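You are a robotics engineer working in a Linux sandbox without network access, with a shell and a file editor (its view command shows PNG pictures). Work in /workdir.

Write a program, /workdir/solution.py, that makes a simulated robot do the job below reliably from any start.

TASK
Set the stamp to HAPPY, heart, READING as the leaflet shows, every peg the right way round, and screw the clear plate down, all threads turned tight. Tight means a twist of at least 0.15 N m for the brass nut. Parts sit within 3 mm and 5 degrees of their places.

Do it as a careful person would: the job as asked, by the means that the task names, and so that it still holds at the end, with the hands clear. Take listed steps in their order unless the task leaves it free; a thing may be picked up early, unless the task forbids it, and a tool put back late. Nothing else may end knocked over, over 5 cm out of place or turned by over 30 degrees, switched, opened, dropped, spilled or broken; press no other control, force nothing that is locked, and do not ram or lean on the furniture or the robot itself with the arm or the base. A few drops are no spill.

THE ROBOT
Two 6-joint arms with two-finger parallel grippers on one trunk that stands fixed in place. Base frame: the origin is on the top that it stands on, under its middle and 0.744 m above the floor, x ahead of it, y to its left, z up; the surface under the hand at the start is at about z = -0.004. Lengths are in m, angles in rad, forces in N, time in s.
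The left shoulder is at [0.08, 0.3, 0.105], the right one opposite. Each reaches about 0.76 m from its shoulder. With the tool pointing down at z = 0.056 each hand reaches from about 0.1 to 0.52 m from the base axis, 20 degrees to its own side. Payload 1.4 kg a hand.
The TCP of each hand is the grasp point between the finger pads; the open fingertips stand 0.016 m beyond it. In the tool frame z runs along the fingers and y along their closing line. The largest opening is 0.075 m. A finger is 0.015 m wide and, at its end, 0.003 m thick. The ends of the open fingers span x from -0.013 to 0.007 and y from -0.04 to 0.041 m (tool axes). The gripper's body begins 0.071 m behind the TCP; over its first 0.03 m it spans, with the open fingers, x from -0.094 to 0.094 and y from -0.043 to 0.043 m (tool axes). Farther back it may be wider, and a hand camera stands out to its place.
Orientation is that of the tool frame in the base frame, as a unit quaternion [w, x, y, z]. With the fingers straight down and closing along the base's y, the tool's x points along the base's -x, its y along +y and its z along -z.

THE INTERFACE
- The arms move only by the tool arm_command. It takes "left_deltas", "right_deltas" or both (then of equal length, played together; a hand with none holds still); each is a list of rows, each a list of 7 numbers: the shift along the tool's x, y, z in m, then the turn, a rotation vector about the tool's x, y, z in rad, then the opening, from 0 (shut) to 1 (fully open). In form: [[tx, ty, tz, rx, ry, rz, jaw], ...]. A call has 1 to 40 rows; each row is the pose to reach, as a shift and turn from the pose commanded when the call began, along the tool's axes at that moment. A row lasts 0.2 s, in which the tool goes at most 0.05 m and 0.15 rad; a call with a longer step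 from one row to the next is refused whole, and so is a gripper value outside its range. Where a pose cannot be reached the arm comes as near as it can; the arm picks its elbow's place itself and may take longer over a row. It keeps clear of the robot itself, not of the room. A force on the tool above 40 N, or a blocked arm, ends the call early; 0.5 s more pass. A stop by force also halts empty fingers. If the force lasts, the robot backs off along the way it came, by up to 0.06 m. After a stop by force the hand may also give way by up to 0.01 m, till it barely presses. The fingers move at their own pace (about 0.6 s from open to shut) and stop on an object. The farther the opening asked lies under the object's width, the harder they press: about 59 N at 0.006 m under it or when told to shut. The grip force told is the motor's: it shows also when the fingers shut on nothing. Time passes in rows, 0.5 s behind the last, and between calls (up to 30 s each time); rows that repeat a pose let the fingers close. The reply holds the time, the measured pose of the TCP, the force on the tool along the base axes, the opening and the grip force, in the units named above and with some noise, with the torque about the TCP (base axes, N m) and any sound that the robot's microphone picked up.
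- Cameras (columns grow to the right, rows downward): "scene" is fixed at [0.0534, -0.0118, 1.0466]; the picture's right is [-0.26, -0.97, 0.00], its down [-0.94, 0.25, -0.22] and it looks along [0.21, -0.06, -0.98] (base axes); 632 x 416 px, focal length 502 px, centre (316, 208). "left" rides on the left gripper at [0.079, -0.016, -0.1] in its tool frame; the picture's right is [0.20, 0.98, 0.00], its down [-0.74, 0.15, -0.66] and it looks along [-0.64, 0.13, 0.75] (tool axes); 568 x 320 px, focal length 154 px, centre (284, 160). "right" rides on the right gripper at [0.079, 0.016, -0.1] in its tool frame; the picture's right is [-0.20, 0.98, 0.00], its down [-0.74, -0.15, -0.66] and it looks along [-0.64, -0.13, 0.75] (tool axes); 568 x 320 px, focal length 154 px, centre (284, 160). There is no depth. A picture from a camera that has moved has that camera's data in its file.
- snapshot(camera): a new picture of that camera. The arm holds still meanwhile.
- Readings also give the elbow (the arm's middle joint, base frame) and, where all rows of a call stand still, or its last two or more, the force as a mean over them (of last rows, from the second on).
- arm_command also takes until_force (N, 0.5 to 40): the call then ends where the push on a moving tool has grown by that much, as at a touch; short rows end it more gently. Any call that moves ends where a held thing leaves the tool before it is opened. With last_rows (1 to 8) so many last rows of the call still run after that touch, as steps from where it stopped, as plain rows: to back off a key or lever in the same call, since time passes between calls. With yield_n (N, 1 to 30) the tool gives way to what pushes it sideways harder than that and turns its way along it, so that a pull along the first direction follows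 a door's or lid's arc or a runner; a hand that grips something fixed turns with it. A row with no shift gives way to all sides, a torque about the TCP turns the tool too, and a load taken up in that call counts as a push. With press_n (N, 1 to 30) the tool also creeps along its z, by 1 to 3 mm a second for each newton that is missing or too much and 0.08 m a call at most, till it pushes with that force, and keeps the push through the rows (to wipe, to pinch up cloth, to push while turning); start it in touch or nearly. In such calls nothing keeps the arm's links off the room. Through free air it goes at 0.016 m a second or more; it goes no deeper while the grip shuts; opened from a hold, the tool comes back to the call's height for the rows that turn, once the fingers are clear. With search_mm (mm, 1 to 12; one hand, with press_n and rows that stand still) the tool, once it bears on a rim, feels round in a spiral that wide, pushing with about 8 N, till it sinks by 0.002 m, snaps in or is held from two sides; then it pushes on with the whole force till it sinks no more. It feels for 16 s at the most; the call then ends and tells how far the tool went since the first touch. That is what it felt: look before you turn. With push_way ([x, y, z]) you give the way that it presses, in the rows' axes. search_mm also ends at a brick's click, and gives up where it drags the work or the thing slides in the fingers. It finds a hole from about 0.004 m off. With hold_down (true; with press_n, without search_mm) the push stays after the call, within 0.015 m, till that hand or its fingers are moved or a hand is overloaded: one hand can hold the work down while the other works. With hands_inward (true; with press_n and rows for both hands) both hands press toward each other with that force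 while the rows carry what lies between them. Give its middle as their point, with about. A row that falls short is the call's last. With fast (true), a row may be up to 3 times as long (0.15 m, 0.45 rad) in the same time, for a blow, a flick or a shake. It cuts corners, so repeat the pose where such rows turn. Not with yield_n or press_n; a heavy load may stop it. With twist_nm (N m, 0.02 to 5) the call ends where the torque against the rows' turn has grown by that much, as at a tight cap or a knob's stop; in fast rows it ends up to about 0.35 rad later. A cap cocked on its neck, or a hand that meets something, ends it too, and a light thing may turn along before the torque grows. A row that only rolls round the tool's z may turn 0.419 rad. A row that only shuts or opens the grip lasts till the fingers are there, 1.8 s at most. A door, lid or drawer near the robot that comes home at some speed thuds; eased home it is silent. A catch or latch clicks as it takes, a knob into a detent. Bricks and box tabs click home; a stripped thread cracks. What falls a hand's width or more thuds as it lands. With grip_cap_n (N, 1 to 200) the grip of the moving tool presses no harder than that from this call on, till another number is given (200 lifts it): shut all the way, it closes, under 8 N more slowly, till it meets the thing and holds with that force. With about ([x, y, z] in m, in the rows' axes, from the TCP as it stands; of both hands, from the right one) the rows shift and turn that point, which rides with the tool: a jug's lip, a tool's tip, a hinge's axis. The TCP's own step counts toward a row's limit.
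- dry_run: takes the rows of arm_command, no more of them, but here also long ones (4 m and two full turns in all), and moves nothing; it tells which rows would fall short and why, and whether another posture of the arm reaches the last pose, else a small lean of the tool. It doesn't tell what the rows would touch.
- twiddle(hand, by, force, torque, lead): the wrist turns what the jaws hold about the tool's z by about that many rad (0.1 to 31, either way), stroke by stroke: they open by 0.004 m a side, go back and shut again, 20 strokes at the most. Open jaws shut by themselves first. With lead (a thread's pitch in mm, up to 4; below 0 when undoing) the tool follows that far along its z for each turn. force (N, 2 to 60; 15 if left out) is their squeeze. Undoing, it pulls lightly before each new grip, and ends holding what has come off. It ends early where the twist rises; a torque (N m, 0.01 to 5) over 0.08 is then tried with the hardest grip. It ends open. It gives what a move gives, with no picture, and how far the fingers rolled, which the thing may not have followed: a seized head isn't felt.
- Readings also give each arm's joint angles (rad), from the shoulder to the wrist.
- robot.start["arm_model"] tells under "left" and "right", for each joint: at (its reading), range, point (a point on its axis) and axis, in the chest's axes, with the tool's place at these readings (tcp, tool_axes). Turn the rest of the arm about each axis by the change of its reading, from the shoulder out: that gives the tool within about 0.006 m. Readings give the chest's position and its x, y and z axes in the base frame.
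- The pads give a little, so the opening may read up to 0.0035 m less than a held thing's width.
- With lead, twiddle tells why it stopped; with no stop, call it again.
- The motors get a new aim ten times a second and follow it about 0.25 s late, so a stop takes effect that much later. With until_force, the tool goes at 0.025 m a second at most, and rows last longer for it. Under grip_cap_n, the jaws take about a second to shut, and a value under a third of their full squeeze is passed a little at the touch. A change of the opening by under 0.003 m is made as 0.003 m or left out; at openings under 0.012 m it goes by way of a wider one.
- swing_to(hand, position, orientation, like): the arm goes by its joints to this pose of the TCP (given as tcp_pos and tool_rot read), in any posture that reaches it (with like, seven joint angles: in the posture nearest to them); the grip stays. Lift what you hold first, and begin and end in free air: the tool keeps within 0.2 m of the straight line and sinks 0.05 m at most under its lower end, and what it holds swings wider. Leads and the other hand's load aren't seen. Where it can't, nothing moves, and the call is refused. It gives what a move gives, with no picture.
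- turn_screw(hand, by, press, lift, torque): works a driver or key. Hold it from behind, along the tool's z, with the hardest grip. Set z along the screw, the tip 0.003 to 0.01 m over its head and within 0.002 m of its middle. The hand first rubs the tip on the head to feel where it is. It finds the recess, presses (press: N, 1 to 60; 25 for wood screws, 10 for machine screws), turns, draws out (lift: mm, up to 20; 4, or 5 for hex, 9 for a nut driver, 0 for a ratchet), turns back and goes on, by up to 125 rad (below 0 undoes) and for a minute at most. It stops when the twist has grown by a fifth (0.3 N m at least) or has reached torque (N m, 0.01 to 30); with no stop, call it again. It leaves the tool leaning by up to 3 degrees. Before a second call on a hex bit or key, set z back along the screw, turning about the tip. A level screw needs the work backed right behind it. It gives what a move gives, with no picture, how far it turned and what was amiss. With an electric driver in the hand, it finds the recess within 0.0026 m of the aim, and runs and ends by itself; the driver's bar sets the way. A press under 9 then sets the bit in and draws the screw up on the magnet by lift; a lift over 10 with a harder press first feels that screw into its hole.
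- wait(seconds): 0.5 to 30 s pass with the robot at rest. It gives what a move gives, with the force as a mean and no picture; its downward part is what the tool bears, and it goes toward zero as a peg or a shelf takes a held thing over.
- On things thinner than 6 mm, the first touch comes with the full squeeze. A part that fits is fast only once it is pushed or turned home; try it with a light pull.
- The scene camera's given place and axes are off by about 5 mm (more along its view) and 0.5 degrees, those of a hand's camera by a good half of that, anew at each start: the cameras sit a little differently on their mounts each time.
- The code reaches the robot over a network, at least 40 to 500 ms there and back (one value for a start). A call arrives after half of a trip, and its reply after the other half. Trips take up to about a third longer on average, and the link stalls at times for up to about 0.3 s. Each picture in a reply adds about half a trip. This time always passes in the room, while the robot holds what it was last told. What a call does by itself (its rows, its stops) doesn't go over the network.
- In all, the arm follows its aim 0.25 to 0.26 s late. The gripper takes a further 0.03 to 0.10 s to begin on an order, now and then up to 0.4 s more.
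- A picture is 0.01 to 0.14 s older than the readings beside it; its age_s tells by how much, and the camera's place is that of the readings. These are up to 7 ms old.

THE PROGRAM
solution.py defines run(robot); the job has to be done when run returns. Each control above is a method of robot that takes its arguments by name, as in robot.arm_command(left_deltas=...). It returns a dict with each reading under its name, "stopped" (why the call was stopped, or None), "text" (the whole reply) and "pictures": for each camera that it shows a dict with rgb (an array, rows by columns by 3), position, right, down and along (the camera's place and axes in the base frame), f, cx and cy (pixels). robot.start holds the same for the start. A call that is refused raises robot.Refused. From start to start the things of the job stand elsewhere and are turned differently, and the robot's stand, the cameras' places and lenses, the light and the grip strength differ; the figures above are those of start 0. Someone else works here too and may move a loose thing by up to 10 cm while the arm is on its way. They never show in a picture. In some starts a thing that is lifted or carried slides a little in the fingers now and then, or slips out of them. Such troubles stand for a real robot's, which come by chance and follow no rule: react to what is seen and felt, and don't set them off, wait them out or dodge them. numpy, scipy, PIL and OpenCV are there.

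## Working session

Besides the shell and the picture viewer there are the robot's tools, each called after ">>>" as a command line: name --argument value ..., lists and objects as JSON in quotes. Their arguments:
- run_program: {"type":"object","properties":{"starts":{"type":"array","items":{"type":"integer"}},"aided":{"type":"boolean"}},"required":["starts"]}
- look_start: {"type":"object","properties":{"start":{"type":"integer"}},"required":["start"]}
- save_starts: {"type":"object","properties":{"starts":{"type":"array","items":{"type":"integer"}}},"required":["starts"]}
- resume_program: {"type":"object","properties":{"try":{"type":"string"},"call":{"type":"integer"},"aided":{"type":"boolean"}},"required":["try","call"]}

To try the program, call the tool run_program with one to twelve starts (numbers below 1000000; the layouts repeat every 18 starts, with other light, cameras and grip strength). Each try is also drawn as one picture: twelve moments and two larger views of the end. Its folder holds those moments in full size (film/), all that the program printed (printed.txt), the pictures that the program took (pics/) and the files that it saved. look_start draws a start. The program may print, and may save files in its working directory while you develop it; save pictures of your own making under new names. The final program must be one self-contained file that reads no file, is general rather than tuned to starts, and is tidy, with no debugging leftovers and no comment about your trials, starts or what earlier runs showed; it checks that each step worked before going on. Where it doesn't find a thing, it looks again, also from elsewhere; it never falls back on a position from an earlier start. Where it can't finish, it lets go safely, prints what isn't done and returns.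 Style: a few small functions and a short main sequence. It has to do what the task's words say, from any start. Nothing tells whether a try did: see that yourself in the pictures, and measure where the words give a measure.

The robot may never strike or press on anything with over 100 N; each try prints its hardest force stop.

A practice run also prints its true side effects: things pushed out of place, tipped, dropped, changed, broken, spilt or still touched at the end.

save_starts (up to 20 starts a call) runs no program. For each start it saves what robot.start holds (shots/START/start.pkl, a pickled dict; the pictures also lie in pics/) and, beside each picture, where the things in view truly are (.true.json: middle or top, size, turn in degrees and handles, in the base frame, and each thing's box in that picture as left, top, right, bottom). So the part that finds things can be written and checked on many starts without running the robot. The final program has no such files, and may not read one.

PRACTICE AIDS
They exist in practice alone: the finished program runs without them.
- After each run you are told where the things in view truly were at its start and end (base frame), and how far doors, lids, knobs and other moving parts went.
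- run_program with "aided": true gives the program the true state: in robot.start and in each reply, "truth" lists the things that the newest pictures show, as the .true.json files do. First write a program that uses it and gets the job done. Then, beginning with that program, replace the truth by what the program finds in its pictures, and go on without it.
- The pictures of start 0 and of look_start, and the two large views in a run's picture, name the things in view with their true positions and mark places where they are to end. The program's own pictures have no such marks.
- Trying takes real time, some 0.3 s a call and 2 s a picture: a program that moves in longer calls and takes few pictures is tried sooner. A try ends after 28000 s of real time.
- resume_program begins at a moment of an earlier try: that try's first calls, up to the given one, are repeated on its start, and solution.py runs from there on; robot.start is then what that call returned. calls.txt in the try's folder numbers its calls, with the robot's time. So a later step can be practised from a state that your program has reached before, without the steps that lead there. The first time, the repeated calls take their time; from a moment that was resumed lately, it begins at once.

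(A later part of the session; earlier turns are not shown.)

>>> run_program --starts '[19,20,21,22,23,27,28,29,31,32,34,35]'

```text
start 19: the program ran to its end; ended at 242 s after 122 calls; force stops 0; side effects: none; picture: runs/009_start19/film.png
truly, at the start (base frame, m): stamp holder middle [0.286, 0.042, 0.025], turned 180.0 degrees; letter a peg middle [0.347, 0.283, 0.02], turned -89.0 degrees; letter a peg middle [0.348, 0.244, 0.02], turned -89.0 degrees; letter d peg middle [0.304, 0.282, 0.02], turned -89.0 degrees; letter e peg middle [0.336, 0.145, 0.002], turned 113.0 degrees; letter g peg middle [0.306, 0.204, 0.02], turned -89.0 degrees; letter h peg middle [0.261, 0.281, 0.02], turned -89.0 degrees; letter i peg middle [0.181, 0.207, 0.014], turned -88.0 degrees; letter n peg middle [0.385, -0.131, 0.014], turned -76.0 degrees; letter p peg middle [0.381, -0.298, 0.02], turned -77.0 degrees; letter p peg middle [0.318, -0.178, 0.02], turned -88.0 degrees; letter r peg middle [0.319, -0.217, 0.02], turned -88.0 degrees; letter y peg middle [0.24, -0.255, 0.02], turned -125.0 degrees; heart peg middle [0.224, -0.212, 0.02], turned 25.0 degrees; press plate middle [0.418, 0.31, 0.014], turned -95.0 degrees; brass nut middle [0.238, -0.352, 0.006], turned -119.0 degrees
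truly, at the end (base frame, m): stamp holder middle [0.286, 0.042, 0.025], turned 180.0 degrees; letter a peg middle [0.347, 0.283, 0.02], turned -89.0 degrees; letter a peg middle [0.348, 0.244, 0.02], turned -89.0 degrees; letter d peg middle [0.304, 0.282, 0.02], turned -89.0 degrees; letter e peg middle [0.336, 0.145, 0.002], turned 113.0 degrees; letter g peg middle [0.306, 0.204, 0.02], turned -89.0 degrees; letter h peg middle [0.261, 0.281, 0.02], turned -89.0 degrees; letter i peg middle [0.181, 0.207, 0.014], turned -88.0 degrees; letter n peg middle [0.385, -0.131, 0.014], turned -76.0 degrees; letter p peg middle [0.381, -0.298, 0.02], turned -77.0 degrees; letter p peg middle [0.318, -0.178, 0.02], turned -88.0 degrees; letter r peg middle [0.319, -0.217, 0.02], turned -88.0 degrees; letter y peg middle [0.24, -0.255, 0.02], turned -125.0 degrees; heart peg middle [0.224, -0.212, 0.02], turned 25.0 degrees; press plate middle [0.418, 0.31, 0.014], turned -95.0 degrees; brass nut middle [0.238, -0.352, 0.006], turned -119.0 degrees

start 20: the program ran to its end; ended at 226 s after 123 calls; force stops 0; side effects: none; picture: runs/009_start20/film.png
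truly, at the start (base frame, m): stamp holder middle [0.368, -0.048, 0.022], turned -174.0 degrees; letter a peg middle [0.321, 0.24, 0.017], turned -77.0 degrees; letter a peg middle [0.329, 0.203, 0.017], turned -77.0 degrees; letter d peg middle [0.28, 0.231, 0.017], turned -77.0 degrees; letter e peg middle [0.289, 0.194, 0.017], turned -77.0 degrees; letter h peg middle [0.181, 0.215, 0.017], turned 49.0 degrees; letter i peg middle [0.161, 0.135, 0.012], turned 170.0 degrees; letter n peg middle [0.4, -0.186, 0.012], turned -173.0 degrees; letter p peg middle [0.503, -0.336, 0.017], turned -44.0 degrees; letter p peg middle [0.356, -0.194, 0.012], turned -16.0 degrees; letter r peg middle [0.385, -0.283, 0.017], turned -79.0 degrees; letter y peg middle [0.306, -0.335, 0.017], turned 63.0 degrees; heart peg middle [0.351, -0.328, 0.017], turned -79.0 degrees; press plate middle [0.234, 0.31, 0.023], turned -172.0 degrees; brass nut middle [0.495, -0.395, 0.004], turned -164.0 degrees; brass nut middle [0.45, -0.191, 0.001], turned -65.0 degrees
truly, at the end (base frame, m): stamp holder middle [0.368, -0.048, 0.022], turned -174.0 degrees; letter a peg middle [0.321, 0.24, 0.017], turned -77.0 degrees; letter a peg middle [0.329, 0.203, 0.017], turned -77.0 degrees; letter d peg middle [0.28, 0.231, 0.017], turned -77.0 degrees; letter e peg middle [0.289, 0.194, 0.017], turned -77.0 degrees; letter g peg middle [0.306, 0.089, 0.012], turned 167.0 degrees; letter h peg middle [0.181, 0.215, 0.017], turned 49.0 degrees; letter i peg middle [0.161, 0.135, 0.012], turned 170.0 degrees; letter n peg middle [0.4, -0.186, 0.012], turned -173.0 degrees; letter p peg middle [0.503, -0.336, 0.017], turned -44.0 degrees; letter p peg middle [0.356, -0.194, 0.012], turned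 -16.0 degrees; letter r peg middle [0.385, -0.283, 0.017], turned -79.0 degrees; letter y peg middle [0.306, -0.335, 0.017], turned 63.0 degrees; heart peg middle [0.351, -0.328, 0.017], turned -79.0 degrees; press plate middle [0.234, 0.31, 0.023], turned -172.0 degrees; brass nut middle [0.495, -0.395, 0.004], turned -164.0 degrees

start 21: the program ran to its end; ended at 184 s after 124 calls; force stops 0; side effects: none; picture: runs/009_start21/film.png
truly, at the start (base frame, m): stamp holder middle [0.373, -0.073, 0.023], turned -44.0 degrees; letter a peg middle [0.35, 0.234, 0.019], turned -86.0 degrees; letter a peg middle [0.352, 0.196, 0.019], turned -86.0 degrees; letter d peg middle [0.308, 0.231, 0.019], turned -86.0 degrees; letter e peg middle [0.311, 0.193, 0.019], turned -86.0 degrees; letter h peg middle [0.238, 0.222, 0.019], turned -88.0 degrees; letter n peg middle [0.361, -0.256, 0.019], turned -98.0 degrees; letter p peg middle [0.371, -0.39, 0.019], turned -145.0 degrees; letter p peg middle [0.32, -0.251, 0.019], turned -98.0 degrees; letter r peg middle [0.315, -0.288, 0.019], turned -98.0 degrees; letter y peg middle [0.274, -0.283, 0.019], turned -98.0 degrees; heart peg middle [0.228, -0.285, 0.019], turned -91.0 degrees; press plate middle [0.291, 0.354, 0.017], turned -23.0 degrees; brass nut middle [0.231, -0.395, 0.005], turned 158.0 degrees; brass nut middle [0.434, -0.237, 0.005], turned -106.0 degrees; letter o peg middle [0.357, -0.294, 0.019], turned -98.0 degrees
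truly, at the end (base frame, m): stamp holder middle [0.373, -0.073, 0.023], turned -44.0 degrees; letter a peg middle [0.35, 0.234, 0.019], turned -86.0 degrees; letter a peg middle [0.352, 0.196, 0.019], turned -86.0 degrees; letter d peg middle [0.308, 0.231, 0.019], turned -86.0 degrees; letter e peg middle [0.311, 0.193, 0.019], turned -86.0 degrees; letter h peg middle [0.238, 0.222, 0.019], turned -88.0 degrees; letter i peg middle [0.162, 0.203, 0.001], turned 66.0 degrees; letter n peg middle [0.361, -0.256, 0.019], turned -98.0 degrees; letter p peg middle [0.371, -0.39, 0.019], turned -145.0 degrees; letter p peg middle [0.32, -0.251, 0.019], turned -98.0 degrees; letter r peg middle [0.315, -0.288, 0.019], turned -98.0 degrees; letter y peg middle [0.274, -0.283, 0.019], turned -98.0 degrees; heart peg middle [0.228, -0.285, 0.019], turned -91.0 degrees; press plate middle [0.291, 0.354, 0.017], turned -23.0 degrees; brass nut middle [0.231, -0.395, 0.005], turned 158.0 degrees; brass nut middle [0.434, -0.237, 0.005], turned -106.0 degrees

start 22: the program ran to its end; ended at 196 s after 125 calls; force stops 0; side effects: none; picture: runs/009_start22/film.png
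truly, at the start (base frame, m): stamp holder middle [0.348, -0.043, 0.024], turned -160.0 degrees; letter a peg middle [0.379, 0.178, 0.019], turned -97.0 degrees; letter a peg middle [0.374, 0.141, 0.019], turned -97.0 degrees; letter d peg middle [0.338, 0.183, 0.019], turned -97.0 degrees; letter e peg middle [0.333, 0.146, 0.019], turned -97.0 degrees; letter h peg middle [0.302, 0.223, 0.019], turned -137.0 degrees; letter i peg middle [0.264, 0.206, 0.019], turned 138.0 degrees; letter n peg middle [0.35, -0.229, 0.013], turned -148.0 degrees; letter p peg middle [0.327, -0.356, 0.019], turned -93.0 degrees; letter p peg middle [0.29, -0.28, 0.019], turned -93.0 degrees; letter r peg middle [0.288, -0.317, 0.019], turned -93.0 degrees; letter y peg middle [0.194, -0.204, 0.013], turned -93.0 degrees; heart peg middle [0.146, -0.309, 0.013], turned -142.0 degrees; press plate middle [0.389, 0.313, 0.012], turned -14.0 degrees; brass nut middle [0.375, -0.392, 0.006], turned -98.0 degrees; letter o peg middle [0.329, -0.319, 0.019], turned -93.0 degrees
truly, at the end (base frame, m): stamp holder middle [0.348, -0.043, 0.024], turned -160.0 degrees; letter a peg middle [0.379, 0.178, 0.019], turned -97.0 degrees; letter a peg middle [0.374, 0.141, 0.019], turned -97.0 degrees; letter d peg middle [0.338, 0.183, 0.019], turned -97.0 degrees; letter e peg middle [0.333, 0.146, 0.019], turned -97.0 degrees; letter h peg middle [0.302, 0.223, 0.019], turned -137.0 degrees; letter i peg middle [0.264, 0.206, 0.019], turned 138.0 degrees; letter n peg middle [0.35, -0.229, 0.013], turned -148.0 degrees; letter p peg middle [0.327, -0.356, 0.019], turned -93.0 degrees; letter p peg middle [0.29, -0.28, 0.019], turned -93.0 degrees; letter r peg middle [0.288, -0.317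, 0.019], turned -93.0 degrees; letter y peg middle [0.194, -0.204, 0.013], turned -93.0 degrees; heart peg middle [0.146, -0.309, 0.013], turned -142.0 degrees; press plate middle [0.389, 0.313, 0.012], turned -14.0 degrees; brass nut middle [0.178, -0.387, 0.006], turned -97.0 degrees; brass nut middle [0.375, -0.392, 0.006], turned -98.0 degrees

start 23: the program ran to its end; ended at 219 s after 122 calls; force stops 0; side effects: none; picture: runs/009_start23/film.png
truly, at the start (base frame, m): stamp holder middle [0.291, -0.028, 0.022], turned -172.0 degrees; letter a peg middle [0.323, 0.229, 0.017], turned -83.0 degrees; letter a peg middle [0.328, 0.192, 0.017], turned -83.0 degrees; letter d peg middle [0.282, 0.224, 0.017], turned -83.0 degrees; letter e peg middle [0.291, 0.089, 0.011], turned -123.0 degrees; letter g peg middle [0.291, 0.149, 0.017], turned -83.0 degrees; letter h peg middle [0.142, 0.197, 0.011], turned -93.0 degrees; letter i peg middle [0.251, 0.093, 0.011], turned -80.0 degrees; letter n peg middle [0.402, -0.206, 0.017], turned 16.0 degrees; letter p peg middle [0.386, -0.312, 0.017], turned -82.0 degrees; letter p peg middle [0.334, -0.244, 0.017], turned -82.0 degrees; letter r peg middle [0.339, -0.281, 0.017], turned -82.0 degrees; heart peg middle [0.236, -0.282, 0.017], turned 56.0 degrees; press plate middle [0.277, 0.3, 0.023], turned 7.0 degrees; brass nut middle [0.266, -0.378, 0.004], turned -136.0 degrees; brass nut middle [0.399, -0.353, 0.004], turned -95.0 degrees
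truly, at the end (base frame, m): stamp holder middle [0.291, -0.028, 0.022], turned -172.0 degrees; letter a peg middle [0.323, 0.229, 0.017], turned -83.0 degrees; letter a peg middle [0.328, 0.192, 0.017], turned -83.0 degrees; letter d peg middle [0.282, 0.224, 0.017], turned -83.0 degrees; letter e peg middle [0.291, 0.089, 0.011], turned -123.0 degrees; letter g peg middle [0.291, 0.149, 0.017], turned -83.0 degrees; letter h peg middle [0.142, 0.197, 0.011], turned -93.0 degrees; letter i peg middle [0.251, 0.093, 0.011], turned -80.0 degrees; letter n peg middle [0.402, -0.206, 0.017], turned 16.0 degrees; letter p peg middle [0.386, -0.312, 0.017], turned -82.0 degrees; letter p peg middle [0.334, -0.244, 0.017], turned -82.0 degrees; letter r peg middle [0.339, -0.281, 0.017], turned -82.0 degrees; letter y peg middle [0.22, -0.178, 0.011], turned 115.0 degrees; heart peg middle [0.236, -0.282, 0.017], turned 56.0 degrees; press plate middle [0.277, 0.3, 0.023], turned 7.0 degrees; brass nut middle [0.266, -0.378, 0.004], turned -136.0 degrees

start 27: the program ran to its end; ended at 226 s after 123 calls; force stops 0; side effects: none; picture: runs/009_start27/film.png
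truly, at the start (base frame, m): stamp holder middle [0.332, 0.012, 0.025], turned 15.0 degrees; letter a peg middle [0.411, 0.238, 0.02], turned -97.0 degrees; letter a peg middle [0.407, 0.201, 0.02], turned -97.0 degrees; letter d peg middle [0.37, 0.243, 0.02], turned -97.0 degrees; letter e peg middle [0.366, 0.206, 0.02], turned -97.0 degrees; letter g peg middle [0.351, 0.093, 0.003], turned -170.0 degrees; letter h peg middle [0.285, 0.243, 0.02], turned -2.0 degrees; letter i peg middle [0.232, 0.246, 0.014], turned -3.0 degrees; letter n peg middle [0.347, -0.218, 0.02], turned -97.0 degrees; letter p peg middle [0.338, -0.291, 0.02], turned -97.0 degrees; letter p peg middle [0.307, -0.213, 0.02], turned -97.0 degrees; letter r peg middle [0.302, -0.25, 0.02], turned -97.0 degrees; letter y peg middle [0.226, -0.152, 0.014], turned 12.0 degrees; heart peg middle [0.125, -0.231, 0.014], turned 43.0 degrees; press plate middle [0.453, 0.36, 0.019], turned -165.0 degrees; brass nut middle [0.296, -0.323, 0.007], turned -82.0 degrees
truly, at the end (base frame, m): stamp holder middle [0.332, 0.012, 0.025], turned 15.0 degrees; letter a peg middle [0.411, 0.238, 0.02], turned -97.0 degrees; letter a peg middle [0.407, 0.201, 0.02], turned -97.0 degrees; letter d peg middle [0.37, 0.243, 0.02], turned -97.0 degrees; letter e peg middle [0.366, 0.206, 0.02], turned -97.0 degrees; letter g peg middle [0.351, 0.093, 0.003], turned -170.0 degrees; letter h peg middle [0.285, 0.243, 0.02], turned -2.0 degrees; letter i peg middle [0.232, 0.246, 0.014], turned -3.0 degrees; letter n peg middle [0.347, -0.218, 0.02], turned -97.0 degrees; letter p peg middle [0.338, -0.291, 0.02], turned -97.0 degrees; letter p peg middle [0.307, -0.213, 0.02], turned -97.0 degrees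; letter r peg middle [0.302, -0.25, 0.02], turned -97.0 degrees; letter y peg middle [0.226, -0.152, 0.014], turned 12.0 degrees; heart peg middle [0.125, -0.231, 0.014], turned 43.0 degrees; press plate middle [0.453, 0.36, 0.019], turned -165.0 degrees; brass nut middle [0.296, -0.323, 0.007], turned -82.0 degrees

start 28: the program ran to its end; ended at 227 s after 124 calls; force stops 0; side effects: none; picture: runs/009_start28/film.png
truly, at the start (base frame, m): stamp holder middle [0.282, -0.124, 0.025], turned 38.0 degrees; letter a peg middle [0.406, 0.156, 0.02], turned -96.0 degrees; letter a peg middle [0.402, 0.114, 0.02], turned -96.0 degrees; letter d peg middle [0.36, 0.161, 0.02], turned -96.0 degrees; letter e peg middle [0.356, 0.119, 0.02], turned -96.0 degrees; letter g peg middle [0.352, 0.077, 0.02], turned -96.0 degrees; letter h peg middle [0.314, 0.165, 0.02], turned -96.0 degrees; letter i peg middle [0.288, 0.046, 0.02], turned -99.0 degrees; letter n peg middle [0.442, -0.346, 0.02], turned -116.0 degrees; letter p peg middle [0.361, -0.478, 0.02], turned 0.0 degrees; letter p peg middle [0.316, -0.282, 0.02], turned -96.0 degrees; letter r peg middle [0.312, -0.324, 0.02], turned -96.0 degrees; letter y peg middle [0.234, -0.313, 0.02], turned -91.0 degrees; heart peg middle [0.226, -0.365, 0.02], turned -83.0 degrees; press plate middle [0.374, 0.245, 0.026], turned -6.0 degrees; brass nut middle [0.417, -0.455, 0.005], turned -92.0 degrees
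truly, at the end (base frame, m): stamp holder middle [0.282, -0.124, 0.025], turned 38.0 degrees; letter a peg middle [0.406, 0.156, 0.02], turned -96.0 degrees; letter a peg middle [0.402, 0.114, 0.02], turned -96.0 degrees; letter d peg middle [0.36, 0.161, 0.02], turned -96.0 degrees; letter e peg middle [0.356, 0.119, 0.02], turned -96.0 degrees; letter g peg middle [0.352, 0.077, 0.02], turned -96.0 degrees; letter h peg middle [0.314, 0.165, 0.02], turned -96.0 degrees; letter i peg middle [0.288, 0.046, 0.02], turned -99.0 degrees; letter n peg middle [0.442, -0.346, 0.02], turned -116.0 degrees; letter p peg middle [0.361, -0.478, 0.02], turned 0.0 degrees; letter p peg middle [0.316, -0.282, 0.02], turned -96.0 degrees; letter r peg middle [0.312, -0.324, 0.02], turned -96.0 degrees; letter y peg middle [0.234, -0.313, 0.02], turned -91.0 degrees; heart peg middle [0.226, -0.365, 0.02], turned -83.0 degrees; press plate middle [0.374, 0.245, 0.026], turned -6.0 degrees; brass nut middle [0.417, -0.455, 0.005], turned -92.0 degrees

start 29: the program ran to its end; ended at 204 s after 123 calls; force stops 0; side effects: none; picture: runs/009_start29/film.png
truly, at the start (base frame, m): stamp holder middle [0.371, 0.048, 0.025], turned -1.0 degrees; letter a peg middle [0.434, 0.303, 0.02], turned -97.0 degrees; letter a peg middle [0.43, 0.265, 0.02], turned -97.0 degrees; letter d peg middle [0.392, 0.309, 0.02], turned -97.0 degrees; letter e peg middle [0.387, 0.27, 0.02], turned -97.0 degrees; letter g peg middle [0.486, 0.283, 0.02], turned 119.0 degrees; letter h peg middle [0.296, 0.301, 0.02], turned -82.0 degrees; letter i peg middle [0.312, 0.346, 0.02], turned -171.0 degrees; letter n peg middle [0.323, -0.064, 0.002], turned -105.0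 degrees; letter p peg middle [0.318, -0.271, 0.02], turned 78.0 degrees; letter p peg middle [0.322, -0.154, 0.02], turned -103.0 degrees; letter r peg middle [0.313, -0.192, 0.02], turned -103.0 degrees; letter y peg middle [0.231, -0.137, 0.02], turned -168.0 degrees; heart peg middle [0.234, -0.176, 0.02], turned -149.0 degrees; press plate middle [0.482, 0.435, 0.016], turned -11.0 degrees; brass nut middle [0.199, -0.234, 0.006], turned -22.0 degrees
truly, at the end (base frame, m): stamp holder middle [0.371, 0.048, 0.025], turned -1.0 degrees; letter a peg middle [0.434, 0.303, 0.02], turned -97.0 degrees; letter a peg middle [0.43, 0.265, 0.02], turned -97.0 degrees; letter d peg middle [0.392, 0.309, 0.02], turned -97.0 degrees; letter e peg middle [0.387, 0.27, 0.02], turned -97.0 degrees; letter g peg middle [0.486, 0.283, 0.02], turned 119.0 degrees; letter h peg middle [0.296, 0.301, 0.02], turned -82.0 degrees; letter i peg middle [0.312, 0.346, 0.02], turned -171.0 degrees; letter n peg middle [0.323, -0.064, 0.002], turned -105.0 degrees; letter p peg middle [0.318, -0.271, 0.02], turned 78.0 degrees; letter p peg middle [0.322, -0.154, 0.02], turned -103.0 degrees; letter y peg middle [0.231, -0.137, 0.02], turned -168.0 degrees; heart peg middle [0.234, -0.176, 0.02], turned -149.0 degrees; press plate middle [0.482, 0.435, 0.016], turned -11.0 degrees; tea towel middle [0.291, -0.557, 0.01], its own corners [[0.171, -0.587, -0.006], [0.264, -0.548, -0.006], [0.363, -0.626, -0.006], [0.275, -0.452, -0.006]], 24% lying open; yellow t-shirt middle [0.359, 0.646, 0.025], its own corners (two of the hem, then the upper outer ends) [[0.357, 0.566, -0.005], [0.355, 0.639, -0.005], [0.462, 0.685, -0.006], [0.278, 0.598, -0.006]], the middle of its top edge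 [0.39, 0.727, -0.002], 20% lying open

start 31: the program ran to its end; ended at 186 s after 124 calls; force stops 0; side effects: none; picture: runs/009_start31/film.png
truly, at the start (base frame, m): stamp holder middle [0.347, -0.036, 0.026], turned -62.0 degrees; letter a peg middle [0.345, 0.253, 0.021], turned -84.0 degrees; letter a peg middle [0.348, 0.214, 0.021], turned -84.0 degrees; letter d peg middle [0.302, 0.248, 0.021], turned -84.0 degrees; letter e peg middle [0.306, 0.21, 0.021], turned -84.0 degrees; letter g peg middle [0.369, 0.105, 0.003], turned 113.0 degrees; letter h peg middle [0.178, 0.228, 0.015], turned -76.0 degrees; letter i peg middle [0.184, 0.145, 0.015], turned 111.0 degrees; letter n peg middle [0.395, -0.151, 0.003], turned -71.0 degrees; letter p peg middle [0.407, -0.321, 0.021], turned 48.0 degrees; letter p peg middle [0.35, -0.215, 0.021], turned -84.0 degrees; letter r peg middle [0.354, -0.253, 0.021], turned -84.0 degrees; letter y peg middle [0.218, -0.168, 0.015], turned -122.0 degrees; heart peg middle [0.316, -0.297, 0.021], turned -84.0 degrees; press plate middle [0.299, 0.327, 0.027], turned 6.0 degrees; brass nut middle [0.371, -0.398, 0.007], turned 2.0 degrees
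truly, at the end (base frame, m): stamp holder middle [0.347, -0.036, 0.026], turned -62.0 degrees; letter a peg middle [0.345, 0.253, 0.021], turned -84.0 degrees; letter a peg middle [0.348, 0.214, 0.021], turned -84.0 degrees; letter d peg middle [0.302, 0.248, 0.021], turned -84.0 degrees; letter e peg middle [0.306, 0.21, 0.021], turned -84.0 degrees; letter g peg middle [0.369, 0.105, 0.003], turned 113.0 degrees; letter h peg middle [0.178, 0.228, 0.015], turned -76.0 degrees; letter i peg middle [0.184, 0.145, 0.015], turned 111.0 degrees; letter n peg middle [0.395, -0.151, 0.003], turned -71.0 degrees; letter p peg middle [0.407, -0.321, 0.021], turned 48.0 degrees; letter p peg middle [0.35, -0.215, 0.021], turned -84.0 degrees; letter r peg middle [0.354, -0.253, 0.021], turned -84.0 degrees; letter y peg middle [0.218, -0.168, 0.015], turned -122.0 degrees; heart peg middle [0.316, -0.297, 0.021], turned -84.0 degrees; press plate middle [0.299, 0.327, 0.027], turned 6.0 degrees; brass nut middle [0.371, -0.398, 0.007], turned 2.0 degrees

start 32: the program ran to its end; ended at 237 s after 123 calls; force stops 0; side effects: none; picture: runs/009_start32/film.png
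truly, at the start (base frame, m): stamp holder middle [0.245, 0.055, 0.032], turned 108.0 degrees; letter a peg middle [0.331, 0.329, 0.027], turned -93.0 degrees; letter a peg middle [0.329, 0.286, 0.027], turned -93.0 degrees; letter d peg middle [0.284, 0.332, 0.027], turned -93.0 degrees; letter e peg middle [0.377, 0.217, 0.027], turned -96.0 degrees; letter g peg middle [0.279, 0.246, 0.027], turned -93.0 degrees; letter h peg middle [0.236, 0.334, 0.027], turned -93.0 degrees; letter i peg middle [0.189, 0.333, 0.027], turned -2.0 degrees; letter n peg middle [0.313, -0.128, 0.027], turned -95.0 degrees; letter p peg middle [0.383, -0.269, 0.027], turned 60.0 degrees; letter p peg middle [0.335, -0.065, 0.007], turned -50.0 degrees; letter r peg middle [0.262, -0.167, 0.027], turned -95.0 degrees; letter y peg middle [0.215, -0.163, 0.027], turned -95.0 degrees; heart peg middle [0.211, -0.206, 0.027], turned -95.0 degrees; press plate middle [0.271, 0.426, 0.033], turned -17.0 degrees; brass nut middle [0.281, -0.286, 0.012], turned -5.0 degrees
truly, at the end (base frame, m): stamp holder middle [0.245, 0.055, 0.032], turned 108.0 degrees; letter a peg middle [0.331, 0.329, 0.027], turned -93.0 degrees; letter a peg middle [0.329, 0.286, 0.027], turned -93.0 degrees; letter d peg middle [0.284, 0.332, 0.027], turned -93.0 degrees; letter e peg middle [0.377, 0.217, 0.027], turned -96.0 degrees; letter g peg middle [0.279, 0.246, 0.027], turned -93.0 degrees; letter h peg middle [0.236, 0.334, 0.027], turned -93.0 degrees; letter i peg middle [0.189, 0.333, 0.027], turned -2.0 degrees; letter n peg middle [0.313, -0.128, 0.027], turned -95.0 degrees; letter p peg middle [0.383, -0.269, 0.027], turned 60.0 degrees; letter p peg middle [0.335, -0.065, 0.007],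 turned -50.0 degrees; letter r peg middle [0.262, -0.167, 0.027], turned -95.0 degrees; letter y peg middle [0.215, -0.163, 0.027], turned -95.0 degrees; heart peg middle [0.211, -0.206, 0.027], turned -95.0 degrees; press plate middle [0.271, 0.426, 0.033], turned -17.0 degrees; brass nut middle [0.281, -0.286, 0.012], turned -5.0 degrees

start 34: the program ran to its end; ended at 184 s after 124 calls; force stops 0; side effects: none; picture: runs/009_start34/film.png
truly, at the start (base frame, m): stamp holder middle [0.349, 0.054, 0.03], turned 135.0 degrees; letter a peg middle [0.418, 0.282, 0.025], turned -100.0 degrees; letter a peg middle [0.412, 0.245, 0.025], turned -100.0 degrees; letter d peg middle [0.377, 0.289, 0.025], turned -100.0 degrees; letter e peg middle [0.371, 0.252, 0.025], turned -100.0 degrees; letter g peg middle [0.345, 0.171, 0.019], turned 175.0 degrees; letter h peg middle [0.292, 0.315, 0.025], turned -45.0 degrees; letter i peg middle [0.33, 0.259, 0.025], turned -100.0 degrees; letter n peg middle [0.347, -0.105, 0.008], turned -31.0 degrees; letter p peg middle [0.357, -0.228, 0.025], turned -151.0 degrees; letter p peg middle [0.292, -0.16, 0.025], turned -103.0 degrees; letter r peg middle [0.283, -0.196, 0.025], turned -103.0 degrees; letter y peg middle [0.211, -0.155, 0.025], turned -166.0 degrees; heart peg middle [0.172, -0.196, 0.025], turned -135.0 degrees; press plate middle [0.374, 0.4, 0.028], turned 14.0 degrees; brass nut middle [0.258, -0.323, 0.012], turned 78.0 degrees
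truly, at the end (base frame, m): stamp holder middle [0.349, 0.054, 0.03], turned 135.0 degrees; letter a peg middle [0.418, 0.282, 0.025], turned -100.0 degrees; letter a peg middle [0.412, 0.245, 0.025], turned -100.0 degrees; letter d peg middle [0.377, 0.289, 0.025], turned -100.0 degrees; letter e peg middle [0.371, 0.252, 0.025], turned -100.0 degrees; letter g peg middle [0.345, 0.171, 0.019], turned 175.0 degrees; letter h peg middle [0.292, 0.315, 0.025], turned -45.0 degrees; letter i peg middle [0.33, 0.259, 0.025], turned -100.0 degrees; letter n peg middle [0.347, -0.105, 0.008], turned -31.0 degrees; letter y peg middle [0.211, -0.155, 0.025], turned -166.0 degrees; heart peg middle [0.172, -0.196, 0.025], turned -135.0 degrees; press plate middle [0.374, 0.4, 0.028], turned 14.0 degrees; tea towel middle [0.23, -0.567, 0.017], its own corners [[0.108, -0.589, 0.001], [0.203, -0.556, 0.001], [0.296, -0.642, 0.001], [0.221, -0.461, 0.001]], 24% lying open; yellow t-shirt middle [0.391, 0.626, 0.032], its own corners (two of the hem, then the upper outer ends) [[0.382, 0.547, 0.001], [0.386, 0.62, 0.001], [0.496, 0.658, 0.001], [0.305, 0.585, 0.001]], the middle of its top edge [0.427, 0.705, 0.005], 20% lying open; letter board middle [0.383, 0.293, 0.008], turned -100.0 degrees; letter board middle [0.278, -0.239, 0.008], turned -103.0 degrees

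start 35: the program ran to its end; ended at 195 s after 125 calls; force stops 0; side effects: none; picture: runs/009_start35/film.png
truly, at the start (base frame, m): stamp holder middle [0.361, 0.027, 0.027], turned -101.0 degrees; letter a peg middle [0.339, 0.32, 0.022], turned -93.0 degrees; letter a peg middle [0.337, 0.283, 0.022], turned -93.0 degrees; letter d peg middle [0.298, 0.322, 0.022], turned -93.0 degrees; letter e peg middle [0.296, 0.285, 0.022], turned -93.0 degrees; letter g peg middle [0.294, 0.247, 0.022], turned -93.0 degrees; letter h peg middle [0.201, 0.33, 0.022], turned 122.0 degrees; letter i peg middle [0.219, 0.285, 0.022], turned 79.0 degrees; letter n peg middle [0.453, -0.093, 0.022], turned 22.0 degrees; letter p peg middle [0.419, -0.258, 0.022], turned -4.0 degrees; letter p peg middle [0.377, -0.132, 0.022], turned -83.0 degrees; letter r peg middle [0.382, -0.169, 0.022], turned -83.0 degrees; letter y peg middle [0.279, -0.14, 0.022], turned -88.0 degrees; heart peg middle [0.25, -0.222, 0.017], turned 42.0 degrees; press plate middle [0.334, 0.435, 0.025], turned 31.0 degrees; brass nut middle [0.511, -0.169, 0.006], turned -158.0 degrees
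truly, at the end (base frame, m): stamp holder middle [0.361, 0.027, 0.027], turned -101.0 degrees; letter a peg middle [0.339, 0.32, 0.022], turned -93.0 degrees; letter a peg middle [0.337, 0.283, 0.022], turned -93.0 degrees; letter d peg middle [0.298, 0.322, 0.022], turned -93.0 degrees; letter e peg middle [0.296, 0.285, 0.022], turned -93.0 degrees; letter g peg middle [0.294, 0.247, 0.022], turned -93.0 degrees; letter h peg middle [0.201, 0.33, 0.022], turned 122.0 degrees; letter i peg middle [0.219, 0.285, 0.022], turned 79.0 degrees; letter n peg middle [0.453, -0.093, 0.022], turned 22.0 degrees; letter p peg middle [0.419, -0.258, 0.022], turned -4.0 degrees; letter p peg middle [0.377, -0.132, 0.022], turned -83.0 degrees; letter r peg middle [0.382, -0.169, 0.022], turned -83.0 degrees; letter y peg middle [0.279, -0.14, 0.022], turned -88.0 degrees; heart peg middle [0.25, -0.222, 0.017], turned 42.0 degrees; press plate middle [0.334, 0.435, 0.025], turned 31.0 degrees; brass nut middle [0.511, -0.169, 0.006], turned -158.0 degrees
```

```bash
cd /workdir && ls && ls src dev runs && wc -l src/* && cat src/00_head.py src/05_shapes.py
```

```text
__pycache__
dev
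mont.py
pics
runs
shots
solution.py
src
start0
up.py
v
dev:
b1.py
b10.py
b11.py
b2.py
b3.py
b4.py
b5.py
b6.py
b7.py
b8.py
b9.py
cams004.pkl
data.py
e1.py
e2.py
edge.py
env.py
exp_base.py
hook.py
kin.py
mk.sh
rp.py
t0.py
t1.py
t2.py
t3.py
vis.py
x0.py
x1.py

runs:
006_start0
006_start6
006_start7
006_start8
007_start12
008_start2
009_start19
009_start20
009_start21
009_start22
009_start23
009_start27
009_start28
009_start29
009_start31
009_start32
009_start34
009_start35

src:
00_head.py
05_shapes.py
10_arm.py
20_view.py
25_labels.py
30_fit.py
35_search.py
40_table.py
   74 src/00_head.py
   93 src/05_shapes.py
  199 src/10_arm.py
   81 src/20_view.py
  149 src/25_labels.py
  106 src/30_fit.py
   98 src/35_search.py
   63 src/40_table.py
  863 total
"""Sets the letter stamp to HAPPY, heart, READING and screws its clear plate down.

The hands first film the table, which calibrates both arms and maps the things on it.
Each part is then carried to its place, guided and checked by the hand's camera.
After any surprise the table is filmed again and the work goes on from what is seen.
"""
from functools import cached_property, lru_cache
from itertools import product
from types import SimpleNamespace

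import cv2
import numpy as np
from numpy.linalg import inv, norm, solve
from scipy.spatial.transform import Rotation

MM = 0.001


class Trouble(Exception):
    """A step did not go as planned."""


# ---------------------------------------------------------------- geometry

def pose(shift=(0, 0, 0), turn=(0, 0, 0)):
    """The 4 x 4 pose for a shift and a rotation vector, or a stack of them."""
    shift, turn = np.broadcast_arrays(np.asarray(shift, float), np.asarray(turn, float))
    angle = norm(turn, axis=-1)[..., None, None] + 1e-12
    K = np.zeros(turn.shape + (3,))
    K[..., [2, 0, 1], [1, 2, 0]] = turn
    K = (K - np.swapaxes(K, -1, -2)) / angle
    T = np.zeros(turn.shape[:-1] + (4, 4)) + np.eye(4)
    T[..., :3, :3] += np.sin(angle) * K + (1 - np.cos(angle)) * K @ K
    T[..., :3, 3] = shift
    return T


def turned(axis, angle):
    return pose(turn=np.multiply.outer(angle, np.eye(3)["xyz".index(axis)]))


def shifted(axis, length):
    return pose(np.multiply.outer(length, np.eye(3)["xyz".index(axis)]))


def turn_of(T):
    return Rotation.from_matrix(T[..., :3, :3]).as_rotvec()


def frame(axes, origin):
    return pose(origin, turn_of(np.transpose(axes)))


def apply(T, points):
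    """Points carried by a pose; a stack of poses gives a stack of point lists."""
    moved = np.asarray(points) @ np.swapaxes(T[..., :3, :3], -1, -2)
    return moved + (T[:3, 3] if T.ndim == 2 else T[..., None, :3, 3])


def gap(A, B):
    """The distance and the angle between two poses."""
    return norm(A[:3, 3] - B[:3, 3]), norm(turn_of(inv(A) @ B))


def between(A, B, count):
    D = inv(A) @ B
    share = np.linspace(0, 1, count + 1)[1:, None]
    return A @ pose(share * D[:3, 3], share * turn_of(D))


def heading(T):
    return np.arctan2(T[1, 0], T[0, 0])


# ---------------------------------------------------------------- shapes, in mm at their usual size

SQUARE = np.array([[-0.5, -0.5], [0.5, -0.5], [0.5, 0.5], [-0.5, 0.5]])
CUBE = np.array(list(product((-1, 1), repeat=3)))
HEAD, PEG_LENGTH, LABEL_LEVEL = 18 * MM, 43 * MM, 47 * MM
MAT_TOP, RACK_TOP, HOLDER_TOP = 6 * MM, 17 * MM, 22 * MM
ROWS = (["H", "A", "P", "P", "Y", "heart"], list("READING"))
SOCKETS = [(name, (i - (len(row) - 1) / 2) * 20.6, y) for row, y in zip(ROWS, (18.5, -18.5)) for i, name in enumerate(row)]
STUDS = (-88.5, 88.5)


def line(a, b, count):
    """Sample points along an edge, each with the edge's direction."""
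    along = np.subtract(b, a)
    share = (np.arange(count)[:, None] + 0.8) / (count + 0.6)
    return np.c_[(a + share * along) * MM, [along / norm(along)] * count]


def rectangle(x, y, z, length, width, count):
    corners = np.c_[SQUARE * [length, width] + [x, y], [z] * 4]
    return [line(a, b, count) for a, b in zip(corners, np.roll(corners, 1, 0))]


def prism(top, bottom, length, width, count):
    """The upright and the lower edges of a block."""
    posts = [line([*corner, top], [*corner, bottom], 5) for corner in SQUARE * [length, width]]
    return posts + rectangle(0, 0, bottom, length, width, count)


def circle(x, z, radius, count):
    t = np.arange(count) * 2 * np.pi / count
    return [np.c_[np.c_[x + radius * np.cos(t), radius * np.sin(t), z + 0 * t] * MM, -np.sin(t), np.cos(t), 0 * t]]


class Shape:
    """Edges to see and blocks (x, top, length, width, height) to avoid, from the middle of the top."""

    def __init__(self, name, edges, blocks):
        self.name, self.edges = name, np.vstack(edges)
        x, top, *sides = np.transpose(blocks) * MM
        self.halves = np.transpose(sides) / 2
        self.middles = np.c_[x, 0 * x, top - self.halves[:, 2]]


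PEG = Shape("peg", rectangle(0, 0, 0, 18, 18, 4) + prism(0, -22, 18, 18, 4) + prism(-22, -41, 14.2, 14.2, 3),
            [(0, 0, 18, 18, 22), (0, -22, 14.2, 14.2, 21)])
HOLDER = Shape("holder", sum((rectangle(x, y, 0, 14.8, 14.8, 2) for _, x, y in SOCKETS), rectangle(0, 0, 0, 212, 78.2, 20)),
               [(0, 0, 212, 78, 22)] + [(x, 44, 6, 6, 44) for x in STUDS])
RACK = Shape("rack", rectangle(0, 0, 0, 128, 138, 16), [(0, 0, 128, 138, 11)])
MAT = Shape("mat", rectangle(0, 0, -1, 257, 247, 24), [(0, 0, 257, 247, 6)])
RAIL = Shape("rail", rectangle(0, 0, 0, 60, 8, 8), [(0, 0, 60, 8, 12)])
PLATE = Shape("plate", rectangle(0, 0, 0, 101, 13, 10) + prism(0, -22, 101, 13, 10),
              [(0, 0, 101, 13, 22), (0, -22, 208, 58, 8)])
NUT = Shape("nut", circle(0, 0, 12.3, 24) + circle(0, 0, 3, 8), [(0, 0, 22, 22, 9), (0, -9, 10, 10, 5)])


# A finger's sections along the tool's z: how far back it reaches along x, and how thick it is.
FINGER = np.array([(16.5, -6, 2.5), (0, -20, 5.5), (-15, -35, 9), (-40, -63, 18), (-53, -97, 24), (-70, -97, 25)])


def hand_parts(opening):
    """The corners of the hand's convex parts in the tool's frame, the camera last."""
    sections = np.array([[(x, y, z) for x in (back, 7.3) for y in (0, thick)] for z, back, thick in FINGER]) * MM
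    pieces = np.hstack([sections[1:], sections[:-1]]) + [0, opening / 2, 0]
    blocks = [([53, 44, 16], [-44, 0, -76]), ([30, 30, 35], [-44, 0, -125]), ([17, 32, 19], [85, 0, -112])]
    return [*pieces, *(pieces * [1, -1, 1])] + [(CUBE * half + middle) * MM for half, middle in blocks]


class Thing:
    """A shape somewhere on the table or in a hand."""

    def __init__(self, shape, T, size=1.0, name=None):
        self.shape, self.T, self.size, self.name = shape, T, size, name or shape.name
        self.expect(T, [0.01, 0.01, 0.01, 0.02, 0.02, 0.3])

    def expect(self, T, give, axes=np.eye(4), growth=1e-6):
        """Sets where a fit expects the thing, and how far it may shift and turn along these axes."""
        self.prior = SimpleNamespace(T=T, give=np.r_[give, growth], axes=axes[:3, :3], size=self.size)

    def place(self, points):
        return apply(self.T, self.size * np.asarray(points))

    @property
    def middle(self):
        return self.place(self.shape.middles[0])


def blocks_of(things):
    """The maps into the things' blocks, and the blocks' half sides."""
    return (inv(np.vstack([thing.T @ pose(thing.size * thing.shape.middles) for thing in things])),
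            np.vstack([thing.size * thing.shape.halves for thing in things]))
```

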